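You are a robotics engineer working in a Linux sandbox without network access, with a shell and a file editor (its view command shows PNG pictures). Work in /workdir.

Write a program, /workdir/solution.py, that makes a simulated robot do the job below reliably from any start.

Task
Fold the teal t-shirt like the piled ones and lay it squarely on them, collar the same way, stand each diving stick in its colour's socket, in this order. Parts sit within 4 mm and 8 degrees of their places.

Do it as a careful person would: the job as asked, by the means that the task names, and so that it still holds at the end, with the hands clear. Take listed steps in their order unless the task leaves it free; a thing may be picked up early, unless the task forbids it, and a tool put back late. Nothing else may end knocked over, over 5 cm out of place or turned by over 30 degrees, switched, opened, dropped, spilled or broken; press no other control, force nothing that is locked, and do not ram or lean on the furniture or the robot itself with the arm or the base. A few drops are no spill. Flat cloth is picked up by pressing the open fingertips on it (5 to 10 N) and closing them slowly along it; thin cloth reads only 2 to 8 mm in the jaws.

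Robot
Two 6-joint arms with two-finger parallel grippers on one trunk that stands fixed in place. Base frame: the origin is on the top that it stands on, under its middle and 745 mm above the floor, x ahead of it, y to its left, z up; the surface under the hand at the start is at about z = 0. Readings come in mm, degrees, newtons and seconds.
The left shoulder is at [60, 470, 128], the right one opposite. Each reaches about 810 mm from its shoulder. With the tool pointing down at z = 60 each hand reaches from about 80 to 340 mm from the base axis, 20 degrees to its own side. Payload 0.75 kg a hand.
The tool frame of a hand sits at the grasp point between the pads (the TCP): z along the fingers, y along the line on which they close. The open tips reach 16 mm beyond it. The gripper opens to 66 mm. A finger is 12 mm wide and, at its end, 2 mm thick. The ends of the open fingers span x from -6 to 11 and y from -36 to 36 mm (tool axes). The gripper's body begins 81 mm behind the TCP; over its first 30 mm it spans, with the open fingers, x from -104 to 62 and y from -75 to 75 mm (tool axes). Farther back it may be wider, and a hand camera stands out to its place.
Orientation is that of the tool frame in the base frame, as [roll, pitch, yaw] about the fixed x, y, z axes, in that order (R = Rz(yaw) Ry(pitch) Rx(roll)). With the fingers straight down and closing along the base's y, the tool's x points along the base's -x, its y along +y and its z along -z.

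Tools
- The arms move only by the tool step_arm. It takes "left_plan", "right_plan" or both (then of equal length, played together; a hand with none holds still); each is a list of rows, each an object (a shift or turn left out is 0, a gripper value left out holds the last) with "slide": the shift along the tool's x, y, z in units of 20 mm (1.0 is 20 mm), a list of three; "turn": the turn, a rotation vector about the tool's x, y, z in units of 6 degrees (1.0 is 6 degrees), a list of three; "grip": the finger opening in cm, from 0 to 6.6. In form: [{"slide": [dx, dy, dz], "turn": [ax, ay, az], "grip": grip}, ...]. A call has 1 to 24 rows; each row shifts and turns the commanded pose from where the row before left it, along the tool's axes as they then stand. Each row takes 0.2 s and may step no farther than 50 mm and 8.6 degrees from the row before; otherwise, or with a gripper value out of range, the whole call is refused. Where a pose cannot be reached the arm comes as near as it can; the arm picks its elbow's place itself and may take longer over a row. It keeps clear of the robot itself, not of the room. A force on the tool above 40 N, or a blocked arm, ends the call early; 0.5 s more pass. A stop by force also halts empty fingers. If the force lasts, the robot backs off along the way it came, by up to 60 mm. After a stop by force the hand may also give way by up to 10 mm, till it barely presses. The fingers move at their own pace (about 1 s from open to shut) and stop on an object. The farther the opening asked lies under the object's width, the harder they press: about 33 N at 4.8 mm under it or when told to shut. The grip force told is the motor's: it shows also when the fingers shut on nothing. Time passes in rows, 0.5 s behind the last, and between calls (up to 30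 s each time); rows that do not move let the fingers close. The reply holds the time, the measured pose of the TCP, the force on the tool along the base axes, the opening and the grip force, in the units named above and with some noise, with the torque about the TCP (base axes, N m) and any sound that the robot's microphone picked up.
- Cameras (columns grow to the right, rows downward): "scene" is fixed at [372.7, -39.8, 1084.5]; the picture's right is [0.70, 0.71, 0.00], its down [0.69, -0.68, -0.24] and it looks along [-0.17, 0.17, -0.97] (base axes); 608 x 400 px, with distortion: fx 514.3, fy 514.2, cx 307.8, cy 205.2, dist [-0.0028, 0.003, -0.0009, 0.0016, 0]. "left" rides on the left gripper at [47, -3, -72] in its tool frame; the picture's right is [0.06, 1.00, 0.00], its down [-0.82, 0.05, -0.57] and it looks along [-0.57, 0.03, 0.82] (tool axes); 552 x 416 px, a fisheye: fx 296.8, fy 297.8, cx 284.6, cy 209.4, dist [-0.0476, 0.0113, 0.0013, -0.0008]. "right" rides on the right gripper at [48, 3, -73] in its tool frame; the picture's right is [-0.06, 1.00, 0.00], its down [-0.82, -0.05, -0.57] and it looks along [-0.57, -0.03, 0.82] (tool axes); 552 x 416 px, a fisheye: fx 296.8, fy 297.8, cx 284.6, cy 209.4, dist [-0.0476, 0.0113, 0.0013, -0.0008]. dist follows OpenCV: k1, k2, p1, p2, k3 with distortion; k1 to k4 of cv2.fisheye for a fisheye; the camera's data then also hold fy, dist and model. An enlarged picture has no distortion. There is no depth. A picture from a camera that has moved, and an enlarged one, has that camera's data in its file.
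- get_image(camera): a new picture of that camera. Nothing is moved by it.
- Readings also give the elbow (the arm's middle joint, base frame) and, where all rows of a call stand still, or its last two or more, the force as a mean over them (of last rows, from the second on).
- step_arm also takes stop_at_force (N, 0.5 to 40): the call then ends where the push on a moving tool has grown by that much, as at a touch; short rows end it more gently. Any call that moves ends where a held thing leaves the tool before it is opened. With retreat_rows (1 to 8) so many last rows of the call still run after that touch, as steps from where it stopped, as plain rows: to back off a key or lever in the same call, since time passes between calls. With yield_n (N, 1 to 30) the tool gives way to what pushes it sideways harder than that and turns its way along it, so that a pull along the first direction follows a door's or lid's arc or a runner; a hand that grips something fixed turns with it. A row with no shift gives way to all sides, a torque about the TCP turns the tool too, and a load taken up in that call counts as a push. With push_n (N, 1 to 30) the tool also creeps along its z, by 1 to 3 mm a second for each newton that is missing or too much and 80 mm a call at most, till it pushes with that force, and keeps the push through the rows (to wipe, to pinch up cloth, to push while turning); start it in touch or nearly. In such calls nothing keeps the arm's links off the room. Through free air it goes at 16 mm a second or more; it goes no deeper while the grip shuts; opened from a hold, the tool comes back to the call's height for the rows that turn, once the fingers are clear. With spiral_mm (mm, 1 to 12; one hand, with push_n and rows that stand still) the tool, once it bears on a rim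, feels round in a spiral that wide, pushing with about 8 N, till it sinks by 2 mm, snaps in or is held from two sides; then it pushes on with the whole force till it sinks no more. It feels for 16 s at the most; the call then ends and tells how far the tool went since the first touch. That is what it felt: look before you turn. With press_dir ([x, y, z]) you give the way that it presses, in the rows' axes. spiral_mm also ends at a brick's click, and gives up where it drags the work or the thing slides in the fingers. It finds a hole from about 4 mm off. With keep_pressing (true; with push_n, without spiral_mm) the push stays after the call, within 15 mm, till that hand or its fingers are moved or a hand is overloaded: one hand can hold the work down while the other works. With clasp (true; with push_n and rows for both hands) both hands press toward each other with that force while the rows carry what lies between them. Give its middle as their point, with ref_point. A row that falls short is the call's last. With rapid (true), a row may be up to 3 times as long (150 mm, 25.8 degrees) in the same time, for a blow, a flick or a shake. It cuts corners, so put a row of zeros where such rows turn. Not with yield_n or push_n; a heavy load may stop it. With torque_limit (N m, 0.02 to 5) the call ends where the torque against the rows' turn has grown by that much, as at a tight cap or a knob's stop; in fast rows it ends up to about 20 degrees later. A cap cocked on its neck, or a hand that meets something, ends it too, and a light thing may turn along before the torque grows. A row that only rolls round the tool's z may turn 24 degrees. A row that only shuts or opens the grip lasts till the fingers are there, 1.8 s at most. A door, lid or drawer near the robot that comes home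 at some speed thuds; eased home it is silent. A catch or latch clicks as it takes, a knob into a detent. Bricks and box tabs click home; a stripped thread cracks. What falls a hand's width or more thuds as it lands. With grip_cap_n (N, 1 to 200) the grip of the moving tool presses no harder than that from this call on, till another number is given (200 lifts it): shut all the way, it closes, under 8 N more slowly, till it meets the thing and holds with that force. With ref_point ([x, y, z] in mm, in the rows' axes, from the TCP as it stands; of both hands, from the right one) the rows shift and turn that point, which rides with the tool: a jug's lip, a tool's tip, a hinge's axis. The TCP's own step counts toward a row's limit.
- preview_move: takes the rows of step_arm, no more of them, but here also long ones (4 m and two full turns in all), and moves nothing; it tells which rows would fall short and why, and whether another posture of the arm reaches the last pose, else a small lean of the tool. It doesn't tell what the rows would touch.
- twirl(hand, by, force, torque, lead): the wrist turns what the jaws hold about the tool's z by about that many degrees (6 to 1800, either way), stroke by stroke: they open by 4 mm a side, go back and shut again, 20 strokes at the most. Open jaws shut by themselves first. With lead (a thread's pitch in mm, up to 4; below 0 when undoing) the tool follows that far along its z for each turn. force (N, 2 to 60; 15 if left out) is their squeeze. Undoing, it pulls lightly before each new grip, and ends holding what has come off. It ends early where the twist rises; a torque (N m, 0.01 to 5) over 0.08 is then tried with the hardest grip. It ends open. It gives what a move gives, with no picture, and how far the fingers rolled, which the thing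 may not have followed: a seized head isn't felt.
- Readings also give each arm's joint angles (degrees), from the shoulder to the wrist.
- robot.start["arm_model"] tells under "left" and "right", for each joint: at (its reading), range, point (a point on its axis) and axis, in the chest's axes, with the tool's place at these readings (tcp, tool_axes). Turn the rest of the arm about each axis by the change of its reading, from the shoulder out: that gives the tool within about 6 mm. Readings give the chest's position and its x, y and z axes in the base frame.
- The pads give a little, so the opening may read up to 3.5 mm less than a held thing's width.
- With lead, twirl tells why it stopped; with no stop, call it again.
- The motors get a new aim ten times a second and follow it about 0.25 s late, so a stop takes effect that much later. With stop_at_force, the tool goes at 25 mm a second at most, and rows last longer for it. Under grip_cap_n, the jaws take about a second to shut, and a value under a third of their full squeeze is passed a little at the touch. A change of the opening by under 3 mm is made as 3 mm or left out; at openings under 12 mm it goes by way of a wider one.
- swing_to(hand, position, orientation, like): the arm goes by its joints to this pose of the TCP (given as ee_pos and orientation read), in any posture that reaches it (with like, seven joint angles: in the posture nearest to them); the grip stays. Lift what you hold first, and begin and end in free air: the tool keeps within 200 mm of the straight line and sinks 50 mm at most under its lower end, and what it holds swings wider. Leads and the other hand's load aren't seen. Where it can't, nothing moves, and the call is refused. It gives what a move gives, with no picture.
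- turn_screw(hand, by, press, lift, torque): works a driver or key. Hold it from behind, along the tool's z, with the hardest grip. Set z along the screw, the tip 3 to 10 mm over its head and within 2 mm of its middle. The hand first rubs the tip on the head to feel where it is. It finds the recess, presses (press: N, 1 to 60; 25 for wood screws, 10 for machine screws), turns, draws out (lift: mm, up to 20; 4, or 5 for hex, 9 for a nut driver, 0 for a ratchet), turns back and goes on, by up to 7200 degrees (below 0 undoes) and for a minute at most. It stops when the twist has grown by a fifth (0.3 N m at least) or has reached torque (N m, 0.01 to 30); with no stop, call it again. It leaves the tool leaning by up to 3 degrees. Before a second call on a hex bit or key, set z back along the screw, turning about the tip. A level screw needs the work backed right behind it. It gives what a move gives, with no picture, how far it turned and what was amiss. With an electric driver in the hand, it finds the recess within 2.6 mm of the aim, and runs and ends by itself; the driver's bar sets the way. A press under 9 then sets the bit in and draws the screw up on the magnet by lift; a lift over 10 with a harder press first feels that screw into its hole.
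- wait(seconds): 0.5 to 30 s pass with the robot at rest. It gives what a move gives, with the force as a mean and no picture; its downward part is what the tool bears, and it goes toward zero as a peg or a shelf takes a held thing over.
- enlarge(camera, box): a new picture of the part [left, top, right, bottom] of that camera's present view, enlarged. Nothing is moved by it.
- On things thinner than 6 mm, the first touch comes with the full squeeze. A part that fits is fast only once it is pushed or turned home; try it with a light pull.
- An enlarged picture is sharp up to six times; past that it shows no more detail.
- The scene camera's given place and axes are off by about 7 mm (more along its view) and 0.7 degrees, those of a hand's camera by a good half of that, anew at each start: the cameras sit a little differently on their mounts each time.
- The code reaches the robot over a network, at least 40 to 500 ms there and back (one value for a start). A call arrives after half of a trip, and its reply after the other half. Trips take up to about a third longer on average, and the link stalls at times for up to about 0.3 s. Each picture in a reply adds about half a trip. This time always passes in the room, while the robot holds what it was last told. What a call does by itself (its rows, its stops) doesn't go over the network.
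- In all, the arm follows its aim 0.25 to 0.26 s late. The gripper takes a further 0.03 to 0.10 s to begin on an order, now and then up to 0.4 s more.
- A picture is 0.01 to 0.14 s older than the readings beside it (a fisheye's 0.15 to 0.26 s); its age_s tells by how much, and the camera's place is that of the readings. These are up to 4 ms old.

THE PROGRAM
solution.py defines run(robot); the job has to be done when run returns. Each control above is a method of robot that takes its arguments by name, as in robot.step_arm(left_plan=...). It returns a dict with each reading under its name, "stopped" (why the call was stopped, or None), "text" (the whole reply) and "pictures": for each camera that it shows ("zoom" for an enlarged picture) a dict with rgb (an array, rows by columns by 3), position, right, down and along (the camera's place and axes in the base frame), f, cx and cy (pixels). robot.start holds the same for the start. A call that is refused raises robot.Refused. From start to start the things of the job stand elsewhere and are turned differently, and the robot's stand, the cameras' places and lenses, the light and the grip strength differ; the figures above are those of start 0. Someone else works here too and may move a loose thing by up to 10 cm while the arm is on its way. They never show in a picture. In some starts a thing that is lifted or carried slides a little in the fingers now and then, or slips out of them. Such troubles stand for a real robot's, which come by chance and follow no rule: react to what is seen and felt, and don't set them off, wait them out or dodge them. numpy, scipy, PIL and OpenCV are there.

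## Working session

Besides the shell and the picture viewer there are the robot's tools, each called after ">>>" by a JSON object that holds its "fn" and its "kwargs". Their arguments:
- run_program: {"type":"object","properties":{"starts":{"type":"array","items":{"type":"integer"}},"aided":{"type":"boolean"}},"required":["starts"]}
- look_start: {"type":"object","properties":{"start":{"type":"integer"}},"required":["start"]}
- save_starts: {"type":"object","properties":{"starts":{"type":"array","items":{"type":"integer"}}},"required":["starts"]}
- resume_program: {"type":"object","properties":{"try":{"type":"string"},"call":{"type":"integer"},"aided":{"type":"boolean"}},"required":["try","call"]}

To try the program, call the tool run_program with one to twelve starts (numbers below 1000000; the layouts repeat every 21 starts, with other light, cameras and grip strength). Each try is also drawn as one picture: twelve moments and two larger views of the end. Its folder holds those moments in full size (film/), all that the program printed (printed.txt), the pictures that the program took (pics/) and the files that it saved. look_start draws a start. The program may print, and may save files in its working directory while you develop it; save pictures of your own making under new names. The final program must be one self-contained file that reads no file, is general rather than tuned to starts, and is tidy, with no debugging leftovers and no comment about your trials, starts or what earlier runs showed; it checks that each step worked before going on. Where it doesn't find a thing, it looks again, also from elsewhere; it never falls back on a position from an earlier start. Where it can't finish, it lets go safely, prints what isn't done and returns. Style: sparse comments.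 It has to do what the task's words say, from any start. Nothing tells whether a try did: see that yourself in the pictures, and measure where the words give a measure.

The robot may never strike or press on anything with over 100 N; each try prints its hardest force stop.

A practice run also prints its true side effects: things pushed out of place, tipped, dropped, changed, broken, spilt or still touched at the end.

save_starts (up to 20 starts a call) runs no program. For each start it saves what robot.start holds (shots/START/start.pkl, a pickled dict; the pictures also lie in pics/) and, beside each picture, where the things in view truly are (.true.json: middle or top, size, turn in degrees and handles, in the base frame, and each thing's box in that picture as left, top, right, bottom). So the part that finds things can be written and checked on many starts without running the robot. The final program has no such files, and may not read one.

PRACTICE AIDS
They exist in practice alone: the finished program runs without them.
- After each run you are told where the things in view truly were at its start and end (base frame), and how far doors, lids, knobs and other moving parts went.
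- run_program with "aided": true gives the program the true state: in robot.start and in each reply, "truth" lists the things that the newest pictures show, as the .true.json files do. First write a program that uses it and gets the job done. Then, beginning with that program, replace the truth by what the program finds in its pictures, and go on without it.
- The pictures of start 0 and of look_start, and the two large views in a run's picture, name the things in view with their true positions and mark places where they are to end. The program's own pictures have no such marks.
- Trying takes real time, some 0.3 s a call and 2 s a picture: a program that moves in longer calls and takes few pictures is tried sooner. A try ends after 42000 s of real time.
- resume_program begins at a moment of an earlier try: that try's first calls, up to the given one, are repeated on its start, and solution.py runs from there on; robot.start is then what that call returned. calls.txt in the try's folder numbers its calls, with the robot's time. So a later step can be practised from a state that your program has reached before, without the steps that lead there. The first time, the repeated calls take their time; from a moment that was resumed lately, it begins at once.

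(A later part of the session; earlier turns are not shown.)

```bash
cd /workdir/dev; cat src/d_cloth.py
```

```text
# ---------------------------------------------------------------- handling cloth

DIPS = (-10, 5, 20, 30, 38, 44, 50, 56, 62, 70, 80, 90, 100, 110, 125, 140, 155, 170)
LEANS = vec(list(itertools.product(range(-60, 61, 15), DIPS, range(-80, 81, 20))))
LEAN_FRAMES = vec([aim(twist, dip) @ spin("x", side) for twist, dip, side in LEANS])
V = dict(shift=1.0, opening=32.0, reclose=True, drape='plain', order='hem')  #D


class Upset(Trouble):
    """The cloth has slipped, or is not where it was seen."""


def off_pile(pile, points):
    s, w = np.moveaxis(pile.local(points), -1, 0)
    return np.maximum(np.abs(s - PILE_LENGTH / 2) - PILE_LENGTH / 2, np.abs(w) - PILE_WIDTH / 2)


class Hands:
    """Pinches cloth, carries it and lets it go. Places are those of the fingertips.

    A grip is a point of the cloth's edge and the direction along which the fingers are to close.
    """

    def __init__(self, rig, pile, refuge):
        self.rig, self.pile, self.refuge = rig, pile, refuge

    def attitudes(self, hand, path, azimuths, partner=None):
        """Cost and tool frames of the smoothest clear way along a path that begins with a pinch."""
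        arm, steps, total, before = self.rig.arms[hand], [], None, None
        for i, tips in enumerate(path):
            frames = spin("z", azimuths[i]) @ LEAN_FRAMES
            places = tips - frames[..., 2] * TIP
            q, ok = arm.comfortable(places, frames)
            hull = hull_of(places, frames)
            gaps = [arm.room(places, frames) - 8, (hull[..., 2] - PILE_TOP * (off_pile(self.pile, hull) < 12)).min(1)]
            if partner is not None:
                gaps.append((((tips + partner[i]) / 2 - hull) @ unit(partner[i] - tips)).min(1) + 10)
            cost = ((((LEANS - (0, 90, 0)) / (25, 45, 40 if i else 1)) ** 2).sum(1) + 200 * ~ok
                    + (np.maximum(22 - vec(gaps), 0) ** 2).sum(0) / 30)
            keep = np.argsort(cost)[:400]
            state = np.c_[q[keep, 3:] / 35, frames[keep].reshape(-1, 9) * 2]
            sums = total[:, None] + cdist(before, state, "sqeuclidean") if i else np.zeros((1, len(keep)))
            steps.append((frames[keep], sums.argmin(0)))
            total, before = sums.min(0) + cost[keep], state
        chosen, k = [], total.argmin()
        for frames, links in reversed(steps):
            chosen.insert(0, frames[k])
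            k = links[k]
        return total.min(), chosen

    def transport(self, shirt, grips, legs, opening, base=0.0, pointed=False, stride=35):
        """Pinch, follow each leg's waypoints (a place for each hand), and let go."""
        depth = 14 if pointed else opening / 2 - 2
        path, ends = [vec([at(shirt.inset(edge, depth), base + 6) for edge, _ in grips.values()])], [1]
        for leg in legs:
            for point in vec(leg).reshape(len(leg), -1, 3):
                path += list(np.linspace(path[-1], point, int(norm(point - path[-1], axis=1).max() / 70) + 2)[1:])
            ends.append(len(path))
        path = vec(path)
        line = heading((path[:, 0] - path[:, -1]).T)
        poses = {}
        for k, (hand, (_, closing)) in enumerate(grips.items()):
            partner = path[:, 1 - k] if len(grips) > 1 else None
            cost, frames = min((self.attitudes(hand, path[:, k], closing + flip + line - line[0], partner)
                                for flip in (90, -90)), key=lambda option: option[0])
            poses[hand] = [by_tips(p, frame) for p, frame in zip(path[:, k], frames)]
            self.rig.log('  plan', hand, 'cost', cost, 'n', len(path), 'dips', [round(np.degrees(np.arcsin(-f[2, 2]))) for f in frames])  #D
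        self.pinch(shirt, grips, {h: poses[h][0][1] for h in grips}, opening, depth, base, pointed)
        for i, j in zip(ends, ends[1:]):
            self.carry({h: [(p + UP * 5 * (i == 1), f) for p, f in poses[h][i:j]] for h in grips},
                       stride=stride, rest=3 * (j < len(path)))
        self.rig.log('   goal', *[path[-1, k] for k in range(len(grips))])  #D
        self.rig.settle(6, 1, **{h: poses[h][-1] for h in grips})
        self.release(list(grips), opening * 0.75)

    def pinch(self, shirt, grips, frames, opening, depth, base=0.0, pointed=False):
        rig, seen = self.rig, {}

        def lowered(hand, cloth):
            frame = frames[hand]
            return by_tips(at(cloth.inset(grips[hand][0], depth), base + 2 + 9 * abs(frame[2, 0])), frame)

        for hand in sorted(grips, reverse=True):
            p, frame = lowered(hand, shirt)
            rig.move(**{hand: (p - frame[:, 2] * 40 + UP * 45, frame, opening)}, rest=1)
            seen[hand] = revised(shirt, rig.look(hand), base + 4)
            rig.log('  hover', hand, 'edge off', seen[hand].depth(grips[hand][0]), 'shift', (lowered(hand, seen[hand])[0] - p)[:2])  #D
            if abs(seen[hand].depth(grips[hand][0])) > 26:
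                self.withdraw(list(seen))
                raise Upset("the shirt has been moved")
        empty = list(grips)
        for attempt in range(3):
            poses = {hand: lowered(hand, seen[hand]) for hand in empty}
            rig.move(**{h: [(p + UP * 25, frame, opening), (p, frame)] for h, (p, frame) in poses.items()})
            for hand, (p, _) in poses.items():
                rig.log('   want', hand, tips_of(poses[hand]), 'at', rig.tips(hand))  #D
                inward = bearing(grips[hand][1]) * (0 if pointed or attempt else opening / 2)
                inward = inward * V['shift']  #D
                self.close_on(hand, p, opening, inward)
            empty = [hand for hand in empty if not self.holds(hand)]
            if not empty:
                return
            depth, opening = depth + 7, min(opening + 14, 60)
            rig.grip(empty, opening, 1)
            rig.move(**{hand: (rig.pose(hand)[0] + UP * 30, frames[hand]) for hand in empty})
        self.release(list(grips), opening)
        raise Upset("the fingers did not take the cloth")

    def close_on(self, hand, aim_at, opening, inward):
        """Press on the cloth and close along it; the shift inward leaves the inner finger where it is."""
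        rig = self.rig
        here, frame = rig.pose(hand)
        off = at(aim_at - here, 0)
        rows = [row(frame.T @ off * min(1, 15 / (norm(off) + 1e-9)))] + [row()] * 4
        rows += [row(frame.T @ at(inward / 4, 0) + ((-1) ** i, 0, 0), opening=opening * i / 4) for i in (3, 2, 1, 0)]
        done = rig.step({hand: rows}, push_n=6, press_dir=(frame.T @ -UP).tolist())
        rig.state('shut', [hand])  #D
        if not V['reclose'] and done and rig.width(hand) < 12: return  #D
        if not done or rig.last[hand + "_grasp_force"] < 15:
            rig.step({hand: [row((0, 0, -1), opening=0), row((0, 0, -1))]})
            rig.state('shut again', [hand])  #D

    def holds(self, hand):
        return 0.9 < self.rig.width(hand) < 30

    def carry(self, poses, **options):
        done = self.rig.move(**poses, **options)
        self.rig.state('carried', poses)  #D
        if not done or not all(self.holds(hand) for hand in poses):
            self.put_down(list(poses))
            raise Upset("the shirt slipped out of the fingers")

    def put_down(self, hands):
        """Lower what still hangs from a hand onto the free part of the table."""
        rig, holding = self.rig, [hand for hand in hands if self.holds(hand)][-1:]
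        self.release([hand for hand in hands if hand not in holding], 40)
        for hand in holding:
            height, toward = rig.tips(hand)[2], rig.arms[hand].toward(self.refuge)
            if height > 110 or off_pile(self.pile, rig.tips(hand)) < 0:
                rig.move(**{h: park(rig, h) for h in hands if h != hand})
                rig.move(**{hand: [by_tips(at(self.refuge, z), aim(toward, dip)) for z, dip in ((height + 60, 25), (60, 50))]})
            self.release([hand], 40)

    def release(self, hands, opening):
        if hands:
            self.rig.grip(hands, opening, 1)
            self.withdraw(hands)

    def withdraw(self, hands):
        away = {}
        for hand in hands:
            p, frame = self.rig.pose(hand)
            back = p - frame[:, 2] * 25 + UP * 25
            away[hand] = [(back, frame), (at(back - frame[:, 2] * 30, max(back[2] + 40, 160)), frame, 66)]
        self.rig.move(**away)
```

```bash
cd /workdir/dev; cat src/e_shirt.py
```

```text
# ---------------------------------------------------------------- folding the shirt

LENGTH, HALF_WIDTH, DIAGONAL = 410.0, 150.0, 405.0
FOLD, HEM_FOLD, FOLDED_LENGTH = 88.0, 80.0, 222.0


def roomiest(margins, xs, ys, angles):
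    """The frame whose smallest margins are widest."""
    frames = (Frame((x, y), angle) for x, y, angle in itertools.product(xs, ys, angles))
    best = min(frames, key=lambda frame: np.exp(-np.hstack(margins(frame)) / 15).sum())  #D
    roomiest.margins = np.hstack(margins(best)).round().astype(int).tolist()  #D
    return best  #D
    return min(frames, key=lambda frame: np.exp(-np.hstack(margins(frame)) / 15).sum())  #F


def pair(frame, s, z, half_span, middle=0.0):
    return [at(frame.place(s, middle + side * half_span), z) for side in (1, -1)]


class ShirtJob:
    """Spreads the shirt on its front, folds its sides and its lower half, and turns it over onto the pile."""

    def __init__(self, rig, marks):
        self.rig, self.left, self.right = rig, rig.arms["left"], rig.arms["right"]
        rig.move(right=park(rig, "right"))
        self.pile = find_pile(rig)
        self.sticks = vec([p[:2] + (0, d) for p in marks.values() for d in (-60, 0, 60)])
        self.shirt = self.look([(330, -430), (330, -200)])
        self.edge = table_edge(self.shirt.views)
        self.lane = roomiest(self.lane_margins, range(90, 240, 10), range(-440, -100, 10), range(0, 31, 3))
        rig.log('lane', self.lane.origin, self.lane.angle, 'edge', self.edge, roomiest.margins)  #D
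        self.bed = roomiest(self.bed_margins, range(360, 480, 10), range(-180, -40, 10), range(70, 91, 5))
        rig.log('bed', self.bed.origin, self.bed.angle, roomiest.margins)  #D
        self.slant = roomiest(self.slant_margins, range(200, 440, 15), range(-560, -300, 15), range(40, 81, 5))
        rig.log('slant', self.slant.origin, self.slant.angle, roomiest.margins)  #D
        self.hands = Hands(rig, self.pile, self.lane.place(270, 70))

    def spare_reach(self, points):
        """How much farther the left hand could pinch; beside the pile it has to stay steep to clear it."""
        ways = vec(points).reshape(-1, 2) - self.left.shoulder[:2]
        distances = norm(ways, axis=1)
        camera = self.left.shoulder[:2] + ways * (1 - 112 / distances)[:, None]
        return np.where(off_pile(self.pile, camera) < 20, 712, 750) - distances

    def lane_margins(self, lane):
        """The lane is where the shirt is folded: it starts in the middle of the hem and runs toward the collar."""
        corners = self.pile.places([(s, w) for s in (0, PILE_LENGTH) for w in (-PILE_WIDTH / 2, PILE_WIDTH / 2)])
        return (self.spare_reach(lane.places([(20, 66), (210, 68), (350, 66), (410, 132)])) + 5,
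                norm(lane.places([(0, -150), (0, -100), (0, -50)]) - self.right.shoulder[:2], axis=1).min() - 140,
                self.edge + (10, 25) - lane.places([(410, -50), (320, -230)])[:, 0],
                lane.local(corners)[:, 1].min() - HALF_WIDTH + 15,
                lane.local(self.sticks)[:, 1].min() - HALF_WIDTH,
                off_pile(self.pile, lane.places([(230, 195), (320, 230)])).min() / 2 + 45,
                660 - self.right.distance(lane.place(300, 220)),
                lane.place(20, 132)[0] - 85)

    def bed_margins(self, bed):
        """The bed is where the heap is drawn out into a long bundle: it starts at the bundle's head."""
        head, tail = bed.places([(0, 0), (-410, 0)])
        return (self.spare_reach(head) + 10, off_pile(self.pile, head) - 20, norm(self.sticks - head, axis=1).min() - 25,
                self.edge - 130 - tail[0], self.edge - 50 - head[0], 45 - abs(head[0] - 380) / 5, 30 - head[1] / 10,
                bed.angle / 2)

    def slant_margins(self, slant):
        """The slant is where the shirt is laid by its diagonal: from a corner of the hem to a point of the neck."""
        neck, hem, hanging, sleeve = slant.places([(DIAGONAL, 0), (124, 251), (0, 265), (420, 170)])
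        return (self.spare_reach([neck, hem]) - (-5, 15), off_pile(self.pile, [neck, hem]) - (25, 45),
                norm(hanging) - 160, norm(hem) - 120, self.right.distance(hanging) - 130, self.edge - 15 - neck[0],
                norm(self.sticks - neck, axis=1).min() - 30, off_pile(self.pile, sleeve) / 4 + 40,
                55 - abs(slant.angle - 26 - self.lane.angle) / 2)

    def look(self, spots=None):
        rig, aside = self.rig, (vec(250, 330, 280), aim(-40, 90), 66)
        if norm(rig.pose("left")[0] - aside[0]) > 40:
            rig.move(left=aside)
        spots = self.lane.places([(60, 20), (300, 110), (280, -130)]) if spots is None else spots
        self.shirt = survey(rig, "right", spots, pick_shirt, 5, [(300, 0), (300, -620), (250, 200), (450, -300)])
        if self.shirt is None:
            raise Trouble("the teal t-shirt was not found")
        t = rig.truth.get('teal t-shirt')  #D
        if t: rig.log('   TRUE', vec(t['own_corners']).astype(int).tolist(), t['neck'], {k: v for k, v in t.items() if k not in ('own_corners', 'neck', 'name', 'corners', 'centre', 'box')})  #D
        return self.shirt

    def draw_out(self):
        """Hang the heap from its peak and lay it down lengthwise."""
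        hands, bed, peak = self.hands, self.bed, find_peak(self.shirt)
        out, tail = heading(peak - self.shirt.middle), bed.place(-410, 0)
        options = [hands.attitudes("right", [at(peak, 6)], [out + flip]) for flip in (0, 180)]
        frame = options[int(options[0][0] > options[1][0] + 8)][1][0]
        base = PILE_TOP * (off_pile(self.pile, peak) < -10)
        self.rig.log('DRAW OUT', peak, out, [o[0] for o in options], find_peak.merits[:2])  #D
        hands.pinch(self.shirt, {"right": (peak, out + 90)}, {"right": frame}, 55, 19, base, pointed=True)
        toward = self.right.toward(tail)
        hands.carry({"right": [(at(peak, 200), frame), (at(tail, 500), aim(toward, 10))]}, rest=2)
        hands.carry({"right": [(at(tail, 430), aim(toward, 20)), (at(bed.place(-80, 0), 90), aim(bed.angle - 55, 55)),
                               (at(bed.origin, 30), aim(bed.angle - 45, 65))]}, stride=40)
        hands.release(["right"], 45)
        self.look(bed.places([(-100, 0), (-310, 0)]))

    def lay_by_diagonal(self):
        """Hang the bundle between its ends and lay it down sideways, which brings out the hem."""
        shirt = self.shirt
        head = shirt.farthest(bearing(self.bed.angle))
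        tail = shirt.farthest(unit(max(shirt.outline, key=lambda p: norm(p - head)) - head))
        ends = vec([at(shirt.inset(p, 14), 0) for p in (head, tail)])
        span, across = min(norm(ends[0] - ends[1]) - 6, DIAGONAL + 10), heading(head - tail) + 90
        self.rig.log('DIAGONAL', head, tail, span)  #D
        spanned = lambda v, z: [at(self.slant.place(u, v), z) for u in (span, 0)]
        self.hands.transport(shirt, {"left": (head, across), "right": (tail, across)},
                             [[ends + UP * 130, spanned(200, 330), spanned(265, 330)],
                              [spanned(265, 280), spanned(0, 25)]], 38, pointed=True, stride=40)
        self.look(self.slant.places([(100, 130), (320, 90)]))

    def lay_by_hem(self, hem):
        """Hang the shirt from the corners of its hem and lay it down in the lane."""
        opening, lane = 32, self.lane
        opening = V['opening']  #D
        along = heading(hem[0] - hem[1]) - 90
        half = np.clip(norm(hem[0] - hem[1]) / 2 - opening / 2 + 2, 143 - opening / 2, 152 - opening / 2)
        start = vec([at(self.shirt.inset(p, opening / 2) + bearing(along) * 25, 90) for p in hem])
        self.rig.log('HEM', hem[0], hem[1], norm(hem[0] - hem[1]), 'half', half)  #D
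        lifting = [start] + [pair(lane, s, z, half) for s, z in ((200, 300), (320, 430), (430, 445))]
        laying = [pair(lane, s, z, half) for s, z in ((430, 385), (60, 35), (20, 22))]
        legs = [lifting, laying]
        if V['drape'] == 'long': legs = [lifting + [pair(lane, 500, 430, half)], [pair(lane, s, z, half) for s, z in ((500, 290), (420, 230), (80, 50), (20, 22))]]  #D
        if V['drape'] == 'sway': legs = [lifting, [pair(lane, s, z, half, m) for s, z, m in ((430, 385, 0), (330, 270, 0), (250, 150, 60), (160, 80, -25), (80, 40, 10), (20, 22, 0))]]  #D
        self.hands.transport(self.shirt, {"left": (hem[0], along), "right": (hem[1], along)}, legs, opening, stride=40)
        self.look()

    def fetch(self, corner):
        """Draw a corner into the left hand's reach."""
        way = unit(self.left.shoulder[:2] - corner)
        to = self.shirt.inset(corner, 14) + way * (25 - self.spare_reach(corner)[0])
        self.rig.log('FETCH', corner, to)  #D
        self.hands.transport(self.shirt, {"right": (corner, heading(way) + 90)}, [[at(to, 28), at(to, 20)]], 36, pointed=True)
        self.look()

    def body_frame(self, hem, skew):
        """The frame of a shirt that lies flat in the lane, with the neck's points at s = LENGTH; else None."""
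        middle, square = (hem[0] + hem[1]) / 2, heading(hem[0] - hem[1]) - 90
        collar = find_collar(self.shirt, Frame(middle + bearing(square) * LENGTH, square), 110)
        self.rig.log('collar', collar and (collar.origin, collar.angle, norm(collar.origin - middle), heading(collar.origin - middle)), find_collar.best, 'square', square, 'area', self.shirt.area)  #D
        if collar is None or self.shirt.area < 105000 or norm(collar.origin - middle) < LENGTH - 45:
            return None
        axis = heading(collar.origin - middle)
        angle = axis + wrap(collar.angle - axis) / 2
        body = Frame(collar.origin - bearing(angle) * LENGTH, angle)
        reach = self.spare_reach(body.places([(20, 66), (210, 68), (350, 66)])).min()
        self.rig.log('  body', body.origin, body.angle, 'reach', reach)  #D
        return body if max(abs(wrap(a - axis)) for a in (square, collar.angle)) < skew and reach > -12 else None

    def spread(self):
        """Returns the frame of the shirt once it lies flat on its front."""
        drapes = 0
        for _ in range(9):
            hem = find_hem(self.shirt, self.lane)
            hem = self.aided_hem(hem)  #D
            if hem is None:
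                self.draw_out()
                self.lay_by_diagonal()
                drapes = 0
                continue
            body = self.body_frame(hem, 10 + 4 * drapes)
            if body is None and drapes >= 2: body = self.aided_body(hem)  #D
            if body is not None:
                return body
            if self.spare_reach(self.shirt.inset(hem[0], 14))[0] < -5:
                self.fetch(hem[0])
            else:
                self.lay_by_hem(hem)
                drapes += 1
        raise Trouble("the t-shirt could not be spread out")

    def aided_hem(self, hem):  #D
        t = self.rig.truth.get('teal t-shirt')  #D
        self.rounds = getattr(self, 'rounds', 0) + 1  #D
        if self.rounds > 1 and time.time() - self.rig.t0 > 5200 and self.shirt.area < 100000: raise Trouble('dev time')  #D
        if not t or self.shirt.area < 55000: return hem  #D
        true = vec(t['own_corners'])[[1, 0], :2]  #D
        self.rig.log('hem', hem and [p.round().tolist() for p in hem], 'true', true.tolist(), 'depths', [float(self.shirt.depth(p).round()) for p in true])  #D
        if hem is not None and max(norm(hem[i] - true[i]) for i in (0, 1)) < 60: return hem  #D
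        if max(self.shirt.depth(p) for p in true) > 40 or norm(true[0] - true[1]) < 170 or abs(wrap(heading(true[0] - true[1]) - 90 - self.lane.angle)) > 80: return None  #D
        self.rig.log('AIDED HEM')  #D
        return [self.shirt.farthest(unit(p - self.shirt.middle), norm(self.shirt.outline - p, axis=1) < 48) for p in true]  #D

    def aided_body(self, hem):  #D
        self.rig.log('AIDED BODY')  #D
        neck = vec(self.rig.truth['teal t-shirt']['neck'][:2])  #D
        angle = heading(neck - (hem[0] + hem[1]) / 2)  #D
        return Frame(neck - bearing(angle) * (LENGTH - 10), angle)  #D

    def fold_in(self, body, side, edge, line):
        """Turn the cloth at a point of the edge over the line w = line."""
        opening = 32
        opening = V['opening']  #D
        s, w = body.local(self.shirt.inset(edge, opening / 2 - 2))
        free = max(side * (w - line) - opening / 2, 8)
        self.rig.log('FOLD', side, 'at', s, w, 'line', line, 'free', free)  #D
        arc = [at(body.place(s, line + side * free * share), z)
               for share, z in ((0.7, 14 + free / 2), (0, 14 + free * 0.75), (-0.7, 18 + free * 0.45), (-1, 24))]
        base = PILE_TOP * (off_pile(self.pile, body.place(s, w)) < 0)
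        self.hands.transport(self.shirt, {"right": (edge, body.angle - side * 90)}, [arc], opening, base, stride=28)

    def fold_sides(self, body):
        zones = ("hem", "sleeve", "rest")
        if V['order'] == 'sleeve': zones = ("sleeve", "hem", "rest")  #D
        s, w = body.local(self.shirt.outline).T
        middle = (w[s < 70].max() + w[s < 70].min()) / 2
        for zone in zones:
            s, w = body.local(self.shirt.outline).T
            folds = []
            for side in (1, -1):
                if zone == "hem":
                    folds.append((side, self.shirt.farthest(vec(-1, side) @ body.axes), middle + side * HEM_FOLD))
                else:
                    among = (s > LENGTH - 170) & (s < LENGTH - 60) if zone == "sleeve" else None
                    folds.append((side, self.shirt.farthest(side * body.axes[1], among), side * FOLD))
            folds = [(side, edge, line) for side, edge, line in folds if side * (body.local(edge)[1] - line) > 26]
            for fold in folds:
                self.fold_in(body, *fold)
            if folds:
                self.look(body.places([(80, 0), (310, 0)]))
                body = self.follow(body)
        return body

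    def follow(self, body):
        """The body's frame, moved along with the collar."""
        collar = find_collar(self.shirt, Frame(body.place(LENGTH, 0), body.angle), 30)
        self.rig.log('  follow', collar and body.local(collar.origin), collar and collar.angle - body.angle, find_collar.best)  #D
        s, w = body.local(self.shirt.outline).T  #D
        self.rig.log('  sides', [(int(w[abs(s - x) < 8].max()), int(w[abs(s - x) < 8].min())) for x in range(20, 400, 45) if (abs(s - x) < 8).any()], 's', s.min(), s.max())  #D
        return body if collar is None else Frame(body.origin + collar.origin - body.place(LENGTH, 0), body.angle)

    def near_corners(self, body, depth):
        """Grips at the two corners of the near end, the s of the pinch there and half the span between them."""
        edges = [self.shirt.farthest(vec(-1, side) @ body.axes) for side in (1, -1)]
        (s0, w0), (s1, w1) = body.local([self.shirt.inset(edge, depth) for edge in edges])
        grips = {hand: (edge, body.angle) for hand, edge in zip(("left", "right"), edges)}
        return grips, (s0 + s1) / 2, (w0 - w1) / 2, (w0 + w1) / 2

    def fold_half(self, body):
        opening = 38
        grips, s, half, middle = self.near_corners(body, opening / 2 - 2)
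        root, line = s + opening / 2, LENGTH - FOLDED_LENGTH
        run = 2 * (line - root) + 8
        self.rig.log('HALF', s, half, middle, 'to', root + run)  #D
        arc = [pair(body, root + run * f, 20 + run * z, half, middle * (1 - f))
               for f, z in ((0.08, 0.15), (0.28, 0.34), (0.5, 0.41), (0.72, 0.34), (0.92, 0.16), (1, 0.04))]
        self.hands.transport(self.shirt, grips, [arc], opening)
        self.look([body.place(300, 0)])
        return self.follow(body)

    def turn_onto_pile(self, body):
        opening, rig = 44, self.rig
        rig.move(right=park(rig, "right"))
        self.pile = self.hands.pile = find_pile(rig, self.pile.place(PILE_LENGTH / 2, 0))
        rig.move(left=(vec(250, 330, 280), aim(-40, 90), 66))
        grips, s, half, middle = self.near_corners(body, opening / 2 - 2)
        self.rig.log('TRANSFER', s, half, middle)  #D
        lifting = [pair(body, s + ahead, z, half, middle) for ahead, z in ((35, 80), (80, 190), (100, 290))]
        lifting += [pair(self.pile, s, z, half, middle) for s, z in ((40, 300), (10, 280))]
        laying = [pair(self.pile, s, PILE_TOP + z, half, middle)
                  for s, z in ((10, 195), (48, 152), (105, 100), (160, 55), (198, 30))]
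        self.hands.transport(self.shirt, grips, [lifting, laying], opening, base=6, stride=30)

    def lies_on_pile(self):
        rig = self.rig
        rig.move(right=park(rig, "right"))
        shirt = survey(rig, "left", [self.pile.place(PILE_LENGTH / 2, 0)], pick_shirt, PILE_TOP + 10)
        if shirt is None:
            return False
        frame, length, width = squared(shirt.outline, self.pile.angle)
        s, w = self.pile.local(shirt.outline).T
        collar = find_collar(shirt, Frame(self.pile.origin, self.pile.angle + 180), 70)
        rig.log('RESULT', self.pile.local(frame.place(length / 2, 0)), frame.angle - self.pile.angle, length, width, 's', s.min(), s.max(), 'w', w.min(), w.max(), 'collar', collar and self.pile.local(collar.origin))  #D
        rig.log('   TRUE', rig.truth.get('teal t-shirt'), rig.truth.get('folded white t-shirt'))  #D
        return True

    def run(self):
        for _ in range(4):
            try:
                body = self.fold_half(self.fold_sides(self.spread()))
                self.turn_onto_pile(body)
                if self.lies_on_pile():
                    return
            except Upset as upset:
                self.rig.log('UPSET', upset)  #D
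                if time.time() - self.rig.t0 > 4500: raise Trouble('dev time')  #D
            self.look()
        raise Trouble("the t-shirt is not folded onto the pile")
```

```bash
cd /workdir/dev; cat src/f_sticks.py src/z_main.py; cat fake3.py; cat build.py
```

```text
# ---------------------------------------------------------------- standing the sticks

GRIP_FROM_MIDDLE, STICK_OPENING, BORE = 42.0, 36.0, 10.6


def column(p, top, radius):
    return [vec(*(p[:2] + radius * bearing(a)), z) for z in np.arange(top, 0, -18) for a in range(0, 360, 60)]


def socket_mouth(view, colour, near, radius=45):
    """Middle of the coloured ring round a socket's empty bore; None if no such ring is near."""
    grid = Grid(near - radius, near + radius, 0.5)
    mask = coloured(view.top(grid, SOCKET_TOP)[0], colour, 0.75).astype(np.float32)
    r = np.hypot(*np.mgrid[-20:20.1:0.5, -20:20.1:0.5])
    rim, bore, beyond = (r > BORE) & (r < BORE + 3), r < BORE, (r > 18) & (r < 20)
    kernel = rim / rim.sum() - bore / bore.sum() - 0.2 * beyond / beyond.sum()
    fit = cv2.filter2D(mask, -1, kernel.astype(np.float32), borderType=cv2.BORDER_CONSTANT)
    socket_mouth.fit = fit.max()  #D
    best = grid.xy.reshape(-1, 2)[fit.argmax()]
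    return grid.xy[(fit > fit.max() - 0.04) & (norm(grid.xy - best, axis=2) < 5)].mean(0) if fit.max() > 0.42 else None


def end_of_stick(view, rim, outward):
    """Line of sight to the edge of a held stick's end, looked for round the place rim; None if it is not clear."""
    eye = view.pose()[0]
    across = unit(np.cross(outward, rim - eye))
    ahead = unit(np.cross(rim - eye, across))
    t, u = np.mgrid[-15:11:0.25, -20:20:0.25]
    rgb = view.sample(rim + t[..., None] * ahead + u[..., None] * across)[0]
    inner = (abs(t + 7.5) < 4.5) & (abs(u) < 4)
    inner &= np.ptp(rgb, axis=2) >= np.median(np.ptp(rgb[inner], axis=1))
    hue, saturation, _ = cv2.cvtColor(np.median(rgb[inner], 0)[None, None], cv2.COLOR_RGB2HSV)[0, 0]
    hsv = cv2.cvtColor(rgb, cv2.COLOR_RGB2HSV)
    like = (abs(wrap(hsv[..., 0] - hue)) < 18 - 11 * saturation) & (hsv[..., 1] > 0.6 * saturation) & (abs(u) < 16)
    like = cv2.morphologyEx(cv2.medianBlur(like.astype(np.uint8), 7), cv2.MORPH_OPEN, np.ones((1, 17)))
    labels = cv2.connectedComponents(cv2.morphologyEx(like, cv2.MORPH_CLOSE, np.ones((11, 1))))[1]
    body = labels == 1 + np.bincount(labels[inner], minlength=2)[1:].argmax()
    end_of_stick.dbg = (rgb, body)  #D
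    end = t[body].max(initial=-15)
    if saturation < 0.2 or not -10 < end < 9 or not (body & (t < end - 4)).any():
        return None
    return unit(rim + ahead * end + across * u[body & (abs(t - end + 4) < 2)].mean() - eye)


def stick_in_hand(view, foot, axis):
    """Foot and direction of the held stick, fitted to where its two ends show in the picture."""
    eye = view.pose()[0]
    across = unit(np.cross(axis, eye - foot))
    basis, lever = vec(axis, np.cross(across, axis), across), STICK_LENGTH / 2 + GRIP_FROM_MIDDLE

    def placed(x):
        lean = unit(axis + x[3:] * (0.06, 0.035) @ basis[1:])
        return foot + axis * lever + x[:3] * (6, 2.5, 2) @ basis - lean * lever, lean

    def rims(x):
        end, lean = placed(x)
        return end + basis[1] * STICK_AXIS, end + lean * STICK_LENGTH - basis[1] * STICK_AXIS

    rays = [end_of_stick(view, rim, axis * sign) for rim, sign in zip(rims(np.zeros(5)), (-1, 1))]
    stick_in_hand.ends = [ray is not None for ray in rays]  #D
    stick_in_hand.dbg = [(end_of_stick(view, rim, axis * sign), end_of_stick.dbg)[1] for rim, sign in zip(rims(np.zeros(5)), (-1, 1))]  #D
    fit = least_squares(lambda x: np.hstack([x] + [np.cross(rim - eye, ray) / 0.5 for rim, ray in zip(rims(x), rays)
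                                                   if ray is not None]), np.zeros(5))
    return placed(fit.x)


class StickJob:
    """What is known of the sticks and their sockets, and the steps to stand them."""

    def __init__(self, rig, marks, pile):
        self.rig, self.arm, self.pile = rig, rig.arms["left"], pile
        self.holes = {c: p[:2] for (kind, c), p in marks.items() if kind == "socket"}
        self.lying = {c: (p[:2], vec(0, 1)) for (kind, c), p in marks.items() if kind == "stick"}
        self.standing = set()

    def obstacles(self, but):
        points = column(self.arm.shoulder, 130, 75) + column(vec(0, 0), 500, 25)
        for colour, p in self.holes.items():
            points += column(p, SOCKET_TOP, 15) + (column(p, STICK_LENGTH + 6, 9) if colour in self.standing else [])
        for colour, (p, along) in self.lying.items():
            points += [at(p + along * s + left_of(along) * w, z) for s in range(-60, 61, 12)
                       for w, z in ((-9, 8), (0, 16), (9, 8)) if colour != but]
        if self.pile is not None:
            points += [at(self.pile.place(s, w), PILE_TOP + 30) for s in np.linspace(0, PILE_LENGTH, 9)
                       for w in np.linspace(-PILE_WIDTH / 2, PILE_WIDTH / 2, 7)]
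        return vec(points)

    def note_sticks(self, view):
        lying = {c: stick for c, stick in lying_sticks(view).items() if c not in self.standing}
        self.lying.update(lying)
        return lying

    def note_sockets(self, seen):
        """The stand is rigid, so the sockets out of sight move with those that were seen."""
        both = [c for c in seen if c in self.holes]
        if both:
            old, new = (vec([places[c] for c in both]) @ (1, 1j) for places in (self.holes, seen))
            twist = np.angle(np.vdot(old - old.mean(), new - new.mean())) if len(both) > 1 else 0.0
            for colour, p in self.holes.items():
                moved = (complex(*p) - old.mean()) * np.exp(1j * twist) + new.mean()
                self.holes[colour] = vec(moved.real, moved.imag)
        self.holes.update(seen)

    def mouths(self, view, radius):
        seen = {c: socket_mouth(view, c, self.holes.get(c, self.stand()), radius) for c in STICKS if c not in self.standing}
        return {c: p for c, p in seen.items() if p is not None}

    def stand(self):
        return np.mean(list(self.holes.values()), 0) if self.holes else vec(270, 350)

    def find_socket(self, colour):
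        for roll, shift in ((0, (0, 0)), (60, (0, 0)), (0, (60, 0)), (0, (0, -110)), (0, (0, 110)), (0, (-60, 0))):
            view = look_at(self.rig, "left", at(self.holes.get(colour, self.stand()) + shift, SOCKET_TOP), 290,
                           roll=roll, lowest=200)
            seen = self.mouths(view, 150) if view is not None else {}
            self.note_sockets(seen)
            if colour in seen:
                return True
        return False

    def find_stick(self, colour):
        """Look at a lying stick from above, searching the table if it is not where it was."""
        spots = [self.lying[colour][0]] * 2 if colour in self.lying else []
        spots += [self.stand() + (90, 0), (420, 330), (420, 130), (280, 520), (400, -30), (200, 250), (400, -200)]
        for i, spot in enumerate(spots):
            for _ in range(2):
                view = look_at(self.rig, "left", at(spot, STICK_AXIS), 270 if i < 2 else 340, roll=50 * (i == 1), lowest=180)
                if view is None or colour not in self.note_sticks(view):
                    break
                if norm(self.lying[colour][0] - spot) < 70:
                    return True
                spot = self.lying[colour][0]
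        return False

    def upright(self, colour, held, foot, points):
        """Clearance and tool frame of the best way to stand the held stick in its socket."""
        best = (-np.inf, None)
        for azimuth in range(-180, 180, 10):
            frame = spin("z", azimuth) @ held
            low, high = ((at(self.holes[colour], z) - frame @ foot, frame) for z in (4, 150))
            if self.arm.easy(low, 10) and self.arm.easy(high, 10):
                q = self.arm.inverse(low)
                score = min(clearance(low, points, STICK_OPENING), 20) - np.abs(q[[3, 5]]).sum() / 60
                best = max(best, (score, frame), key=lambda option: option[0])
        return best

    def plan(self, colour):
        """Grasp near one end with the fingers leaning along the stick, so that they lean when it stands too."""
        middle, along = self.lying[colour]
        points, options = self.obstacles(colour), []
        for top, dip in itertools.product((along, -along), (45, 55, 65, 75)):
            pose = by_tips(at(middle + top * (GRIP_FROM_MIDDLE - 5), 5), aim(heading(-top), dip))
            if self.arm.easy(pose, 10) and self.arm.easy((pose[0] + UP * 60, pose[1]), 10):
                foot = pose[1].T @ (at(middle - top * STICK_LENGTH / 2, STICK_AXIS) - pose[0])
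                score, _ = self.upright(colour, aim(0, dip + 90), foot, points)
                options.append((min(score, clearance(pose, points, STICK_OPENING)) - (dip - 45) / 5, top, pose))
        self.rig.log('plan', colour, [round(o[0]) if np.isfinite(o[0]) else None for o in options])  #D
        best = max(options, key=lambda option: option[0], default=[-np.inf])
        return best[1:] if np.isfinite(best[0]) else None

    def holding(self):
        return 10 < self.rig.width("left") < 24

    def pick(self, colour):
        """Returns the held stick's foot and direction in the tool's axes; None if it was not taken."""
        rig, plan = self.rig, self.plan(colour)
        if plan is None:
            return None
        top, (p, frame) = plan
        rig.move(left=[(at(p, 190), frame, STICK_OPENING), (p + UP * 14, frame)])
        rig.settle(2.5, 2, left=(p + UP * 14, frame))
        rig.state('over', ['left'])  #D
        for _ in range(3):
            rig.step({"left": [row()] * 7}, push_n=6, press_dir=(frame.T @ -UP).tolist())
            rig.state('touch', ['left'])  #D
            if rig.tips("left")[2] < 12:
                break
        rig.grip(["left"], 0, 1)
        rig.state('shut', ['left'])  #D
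        p, frame = rig.pose("left")
        level = unit(np.cross(frame[:, 1], UP))
        axis = frame.T @ level * np.sign(level[:2] @ top)
        foot = frame.T @ (at(self.lying[colour][0] - top * STICK_LENGTH / 2, rig.tips("left")[2] + 1) - p) * [1, 0, 1]
        if not self.holding():
            rig.grip(["left"], STICK_OPENING, 1)
        rig.move(left=(at(p, 170), frame))
        rig.state('lifted', ['left'])  #D
        return (foot, axis) if self.holding() else None

    def hover(self, colour, foot, axis):
        """Hold the stick upright beside its socket and see where both are. Returns the tool's frame, foot and axis."""
        rig = self.rig
        for _ in range(3):
            side = unit(vec(0, 1, 0) - axis * axis[1])
            frame = self.upright(colour, vec(np.cross(side, axis), side, axis), foot, self.obstacles(colour))[1]
            if frame is None:
                break
            here, aside = rig.pose("left"), unit(frame[:2] @ (vec(-47, 0, 72) + foot)) * 17
            goal = at(self.holes[colour] + aside, 142) - frame @ foot, frame
            rig.move(left=[(at(here[0], max(here[0][2], 250)), here[1]), (goal[0] + UP * 15, frame), goal])
            rig.settle(4, 2, left=goal)
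            rig.state('high', ['left'])  #D
            if not self.holding():
                break
            view, (p, now) = rig.look("left"), rig.pose("left")
            end, lean = stick_in_hand(view, p + now @ foot, now @ axis)
            rig.log('  in hand', end - p - now @ foot, np.degrees(norm(lean - now @ axis)), stick_in_hand.ends)  #D
            foot, axis = now.T @ (end - p), now.T @ lean
            mouth = socket_mouth(view, colour, self.holes[colour])
            rig.log('  mouth', None if mouth is None else mouth - self.holes[colour], socket_mouth.fit)  #D
            if mouth is None:
                if not self.find_socket(colour):
                    break
                continue
            shift = norm(mouth - self.holes[colour])
            self.note_sockets({colour: mouth})
            if shift < 10:
                return turned(np.degrees(np.cross(frame @ axis, UP))) @ frame, foot, axis
        return None, foot, axis

    def insert(self, colour, foot, axis):
        rig = self.rig
        for _ in range(3):
            frame, foot, axis = self.hover(colour, foot, axis)
            if frame is None:
                break
            sight = frame @ (foot - (47, 0, -72))
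            sight, across = sight / -sight[2], unit(np.cross(sight, UP))
            for shift in (0 * UP, 0 * UP, np.cross(across, UP) * 3, np.cross(across, UP) * -3, across * 3, across * -3):
                goal = at(self.holes[colour], SOCKET_TOP + 8) + shift - frame @ foot, frame
                rig.move(left=(goal[0] + UP * 6, frame))
                rig.settle(1.0, 3, left=goal)
                self.log_hover(colour, goal, foot)  #D
                height = self.press(frame, foot)
                if not self.holding():
                    return False
                if height < 17:
                    p, now = rig.pose("left")
                    rig.grip(["left"], STICK_OPENING, 1)
                    rig.move(left=[(p - now[:, 2] * 40 + UP * 10, now), (at(p - now[:, 2] * 50, 220), now)])
                    return True
                if height < SOCKET_TOP - 9:
                    break
                foot = foot + frame.T @ sight * np.clip(height - SOCKET_TOP, -8, 8)
            rig.move(left=(rig.pose("left")[0] + UP * 60, frame))
        self.lay_down(colour, foot, axis)
        return False

    def log_hover(self, colour, goal, foot):  #D
        rig = self.rig  #D
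        if not rig.truth: return  #D
        rig.look('left')  #D
        SOCK = {'purple': (-50, -25), 'green': (-50, 25), 'pink': (0, -25), 'yellow': (0, 25), 'blue': (50, -25), 'red': (50, 25)}  #D
        st, t = rig.truth['diving stick stand'], rig.truth[colour + ' diving stick']  #D
        p, now = rig.pose('left')  #D
        rig.log('  low', 'off', (p + now @ foot) - at(self.holes[colour], SOCKET_TOP), 'TRUE', t['centre'][:2] - vec(st['centre'][:2]) - spin('z', wrap(st['yaw'], 90))[:2, :2] @ SOCK[colour], t['foot_top_z'][0] - 36, 'tilt', t['tilt'], 'cam', unit((now @ (vec(47, 0, -72) - foot))[:2]))  #D

    def press(self, frame, foot):
        """Press the held stick gently down till it sinks no more; returns the height of its foot."""
        height = np.inf
        for _ in range(5):
            self.rig.step({"left": [row()] * 8}, push_n=5, press_dir=(frame.T @ -UP).tolist())
            p, now = self.rig.pose("left")
            before, height = height, (p + now @ foot)[2]
            self.rig.log('  pressed', height, self.rig.force('left'), self.rig.width('left'))  #D
            if height < 9 or height > before - 2:
                break
        return height

    def lay_down(self, colour, foot, axis):
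        """Put a stick that is still in the hand back where it lay."""
        rig = self.rig
        plan = self.plan(colour) if self.holding() else None
        if plan is not None:
            p, frame = plan[1]
            here = rig.pose("left")
            rig.move(left=[(at(here[0], 260), here[1]), (at(p, 200), frame), (p + UP * 25, frame)])
            rig.step({"left": [row()] * 12}, push_n=3, press_dir=(frame.T @ -UP).tolist())
            rig.grip(["left"], STICK_OPENING, 1)
            rig.move(left=(at(p, 190), frame))

    def check(self):
        """Forget the sticks whose tops do not show above their sockets."""
        unseen = set(self.standing)
        for roll in (0, 60, -60):
            view = look_at(self.rig, "left", at(self.stand(), 100), 230, roll=roll, lowest=220) if unseen else None
            for colour in list(unseen) if view is not None else []:
                rgb, _ = view.top(Grid(self.holes[colour] - 12, self.holes[colour] + 12, 1), STICK_LENGTH + 6)
                self.rig.log('check', colour, coloured(rgb, colour, 0.75).mean() * 100)  #D
                if coloured(rgb, colour, 0.75).mean() > 0.2:
                    unseen.remove(colour)
        self.standing -= unseen

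    def run(self):
        for _ in range(4):
            for colour in ("pink", "yellow", "green", "purple", "red", "blue"):
                if colour in self.standing or (colour not in self.holes and not self.find_socket(colour)):
                    continue
                held = self.pick(colour) if self.find_stick(colour) else None
                if held is not None and self.insert(colour, *held):
                    self.standing.add(colour)
                    self.lying.pop(colour)
            self.check()
            if len(self.standing) == len(STICKS):
                return
            if time.time() - self.rig.t0 > 8500: break  #D
        raise Trouble("not standing in their sockets: the " + ", ".join(set(STICKS) - self.standing) + " stick")


# ---------------------------------------------------------------- the job

def stand_clear(rig):
    """Open the fingers and take both hands out of the way."""
    for hand in ("right", "left"):
        p, frame = rig.pose(hand)
        if rig.width(hand) < 30:
            rig.grip([hand], 40, 1)
        rig.move(**{hand: [(at(p, max(p[2], 240)), frame), park(rig, hand)]})


def run(robot):
    rig, marks, shirt = Rig(robot), {}, None
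    V.update(VARIANTS.get(int(os.getcwd().split('start')[-1]) % 21, {})); rig.log(V)  #D
    for part in ("t-shirt", "diving sticks"):
        try:
            marks = marks or calibrate(rig)
            if part == "t-shirt":
                shirt = ShirtJob(rig, marks)
                shirt.run()
            else:
                StickJob(rig, marks, shirt and shirt.pile).run()
        except (Trouble, robot.Refused) as trouble:
            rig.log('TROUBLE', trouble)  #D
            print(f"Not done ({part}): {trouble}")
        except Exception as e:  #D
            import traceback; rig.log(traceback.format_exc()); print('EXC', repr(e)[:100], [(x.name, x.lineno) for x in traceback.extract_tb(e.__traceback__)][-2:])  #D
        stand_clear(rig)
    rig.log('END', [(n, t.get('centre'), t.get('tilt')) for n, t in rig.truth.items()])  #D


VARIANTS = {k: dict(shift=s, opening=o, reclose=r, drape=d, order=z) for k, (s, o, r, d, z) in {  #D
    1: (1, 32, True, 'plain', 'hem'), 2: (0, 32, False, 'long', 'hem'), 6: (1, 32, False, 'sway', 'sleeve'),  #D
    9: (0, 40, True, 'plain', 'hem'), 10: (1, 26, True, 'long', 'sleeve'), 14: (0, 32, False, 'sway', 'hem'),  #D
    16: (1, 40, False, 'plain', 'sleeve'), 18: (0, 26, True, 'long', 'hem'), 19: (1, 32, True, 'sway', 'hem'),  #D
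    17: (0, 32, False, 'plain', 'sleeve'), 3: (1, 32, False, 'long', 'hem'), 12: (0, 32, True, 'sway', 'hem')}.items()}  #D
"""fake3.py K.. : dry run of the whole job with a staged polygon for the cloth"""
import sys,os,inspect; sys.path.insert(0,'/workdir/dev')
import sol; from sol import *
from fake2 import Fake
def go(k):
    d=f'/tmp/fake_start{k}'; os.system(f'rm -rf {d}'); os.makedirs(d); os.chdir(d); f=Fake(k); f.start['truth']=[]
    t=f.T['teal t-shirt']; c=vec(t['centre'][:2]); F=Frame(c,heading(vec(t['neck'][:2])-c))
    f.poly=F.places([(135,0),(60,80),(-60,100),(-120,60),(-120,-30),(-60,-80),(70,-70)]); f.cloth=lambda s:s.poly; f.folds=0
    sym=lambda h:h+[(s,-w) for s,w in h[::-1]]; neck=[(410,47),(403,25),(400,0.1)]
    def release(self,hands,opening):
        st={x.function:x.frame for x in inspect.stack()}; job=st['run'].f_locals['shirt']
        if 'draw_out' in st: f.poly=job.bed.places([(15,0),(-200,65),(-410,75),(-440,-10),(-280,-55),(-275,-105),(-45,-50)])
        elif 'lay_by_diagonal' in st: f.poly=job.slant.places([(-22,0),(425,0),(440,170),(360,220),(330,160),(112,270)])
        elif 'lay_by_hem' in st: f.poly=job.lane.places(sym([(0,150),(230,150),(221,192),(320,230),(368,140),(385,100)]+neck))
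        elif 'fold_in' in st:
            f.folds+=1; hem=f.folds>=4 or (f.folds>=2 and V['order']=='hem'); sl=f.folds>=4 or (f.folds>=2 and not hem)
            if f.folds%2==0: f.poly=job.lane.places(sym([(0,82 if hem else 150)]+([(390,90)] if sl else [(230,150),(221,192),(320,230),(368,140),(385,100)])+neck))
        elif 'fold_half' in st: f.poly=job.lane.places(sym([(188,88),(390,90)]+neck))
        elif 'turn_onto_pile' in st: f.poly=job.pile.places([(410-s,w) for s,w in sym([(188,88),(390,90)]+neck)]); f.done=True
        old(self,hands,opening)
    Hands.release=release
    gi=f.get_image; f.get_image=lambda camera:{'pictures':gi(camera)['pictures']}
    if 'sticks' not in sys.argv: StickJob.run=lambda s:None
    else: ShirtJob.run=lambda s:None; f.cloth=None; ShirtJob.look=lambda s,x=None:type('B',(),{'views':[]})
    sol.run(f); print(k,'end',f.c['t'],getattr(f,'done',0),flush=True)
old=Hands.release
if __name__=='__main__':
    for k in [int(a) for a in sys.argv[1:] if a.isdigit()]: go(k)
"""build.py [final] : joins src/*.py into solution.py; lines tagged #D are for development, #F for the final file"""
import sys,glob,re
final='final' in sys.argv; extra=[a for a in sys.argv[1:] if a.endswith('.py')]
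src=''.join(open(f).read() for f in sorted(glob.glob('/workdir/dev/src/*.py'))+extra)
out=[]
for l in src.split('\n'):
    if l.endswith('#D'):
        if not final: out.append(l)
    elif l.endswith('#F'):
        if final: out.append(l[:-2].rstrip())
    else: out.append(l)
txt='\n'.join(out)
if final: txt=re.sub(r'\n{3,}(?=[ ]+\S)','\n\n',re.sub(r'\n{4,}','\n\n\n',txt))
open('/workdir/solution.py','w').write(txt)
if not final: open('/workdir/dev/sol.py','w').write(txt)
```

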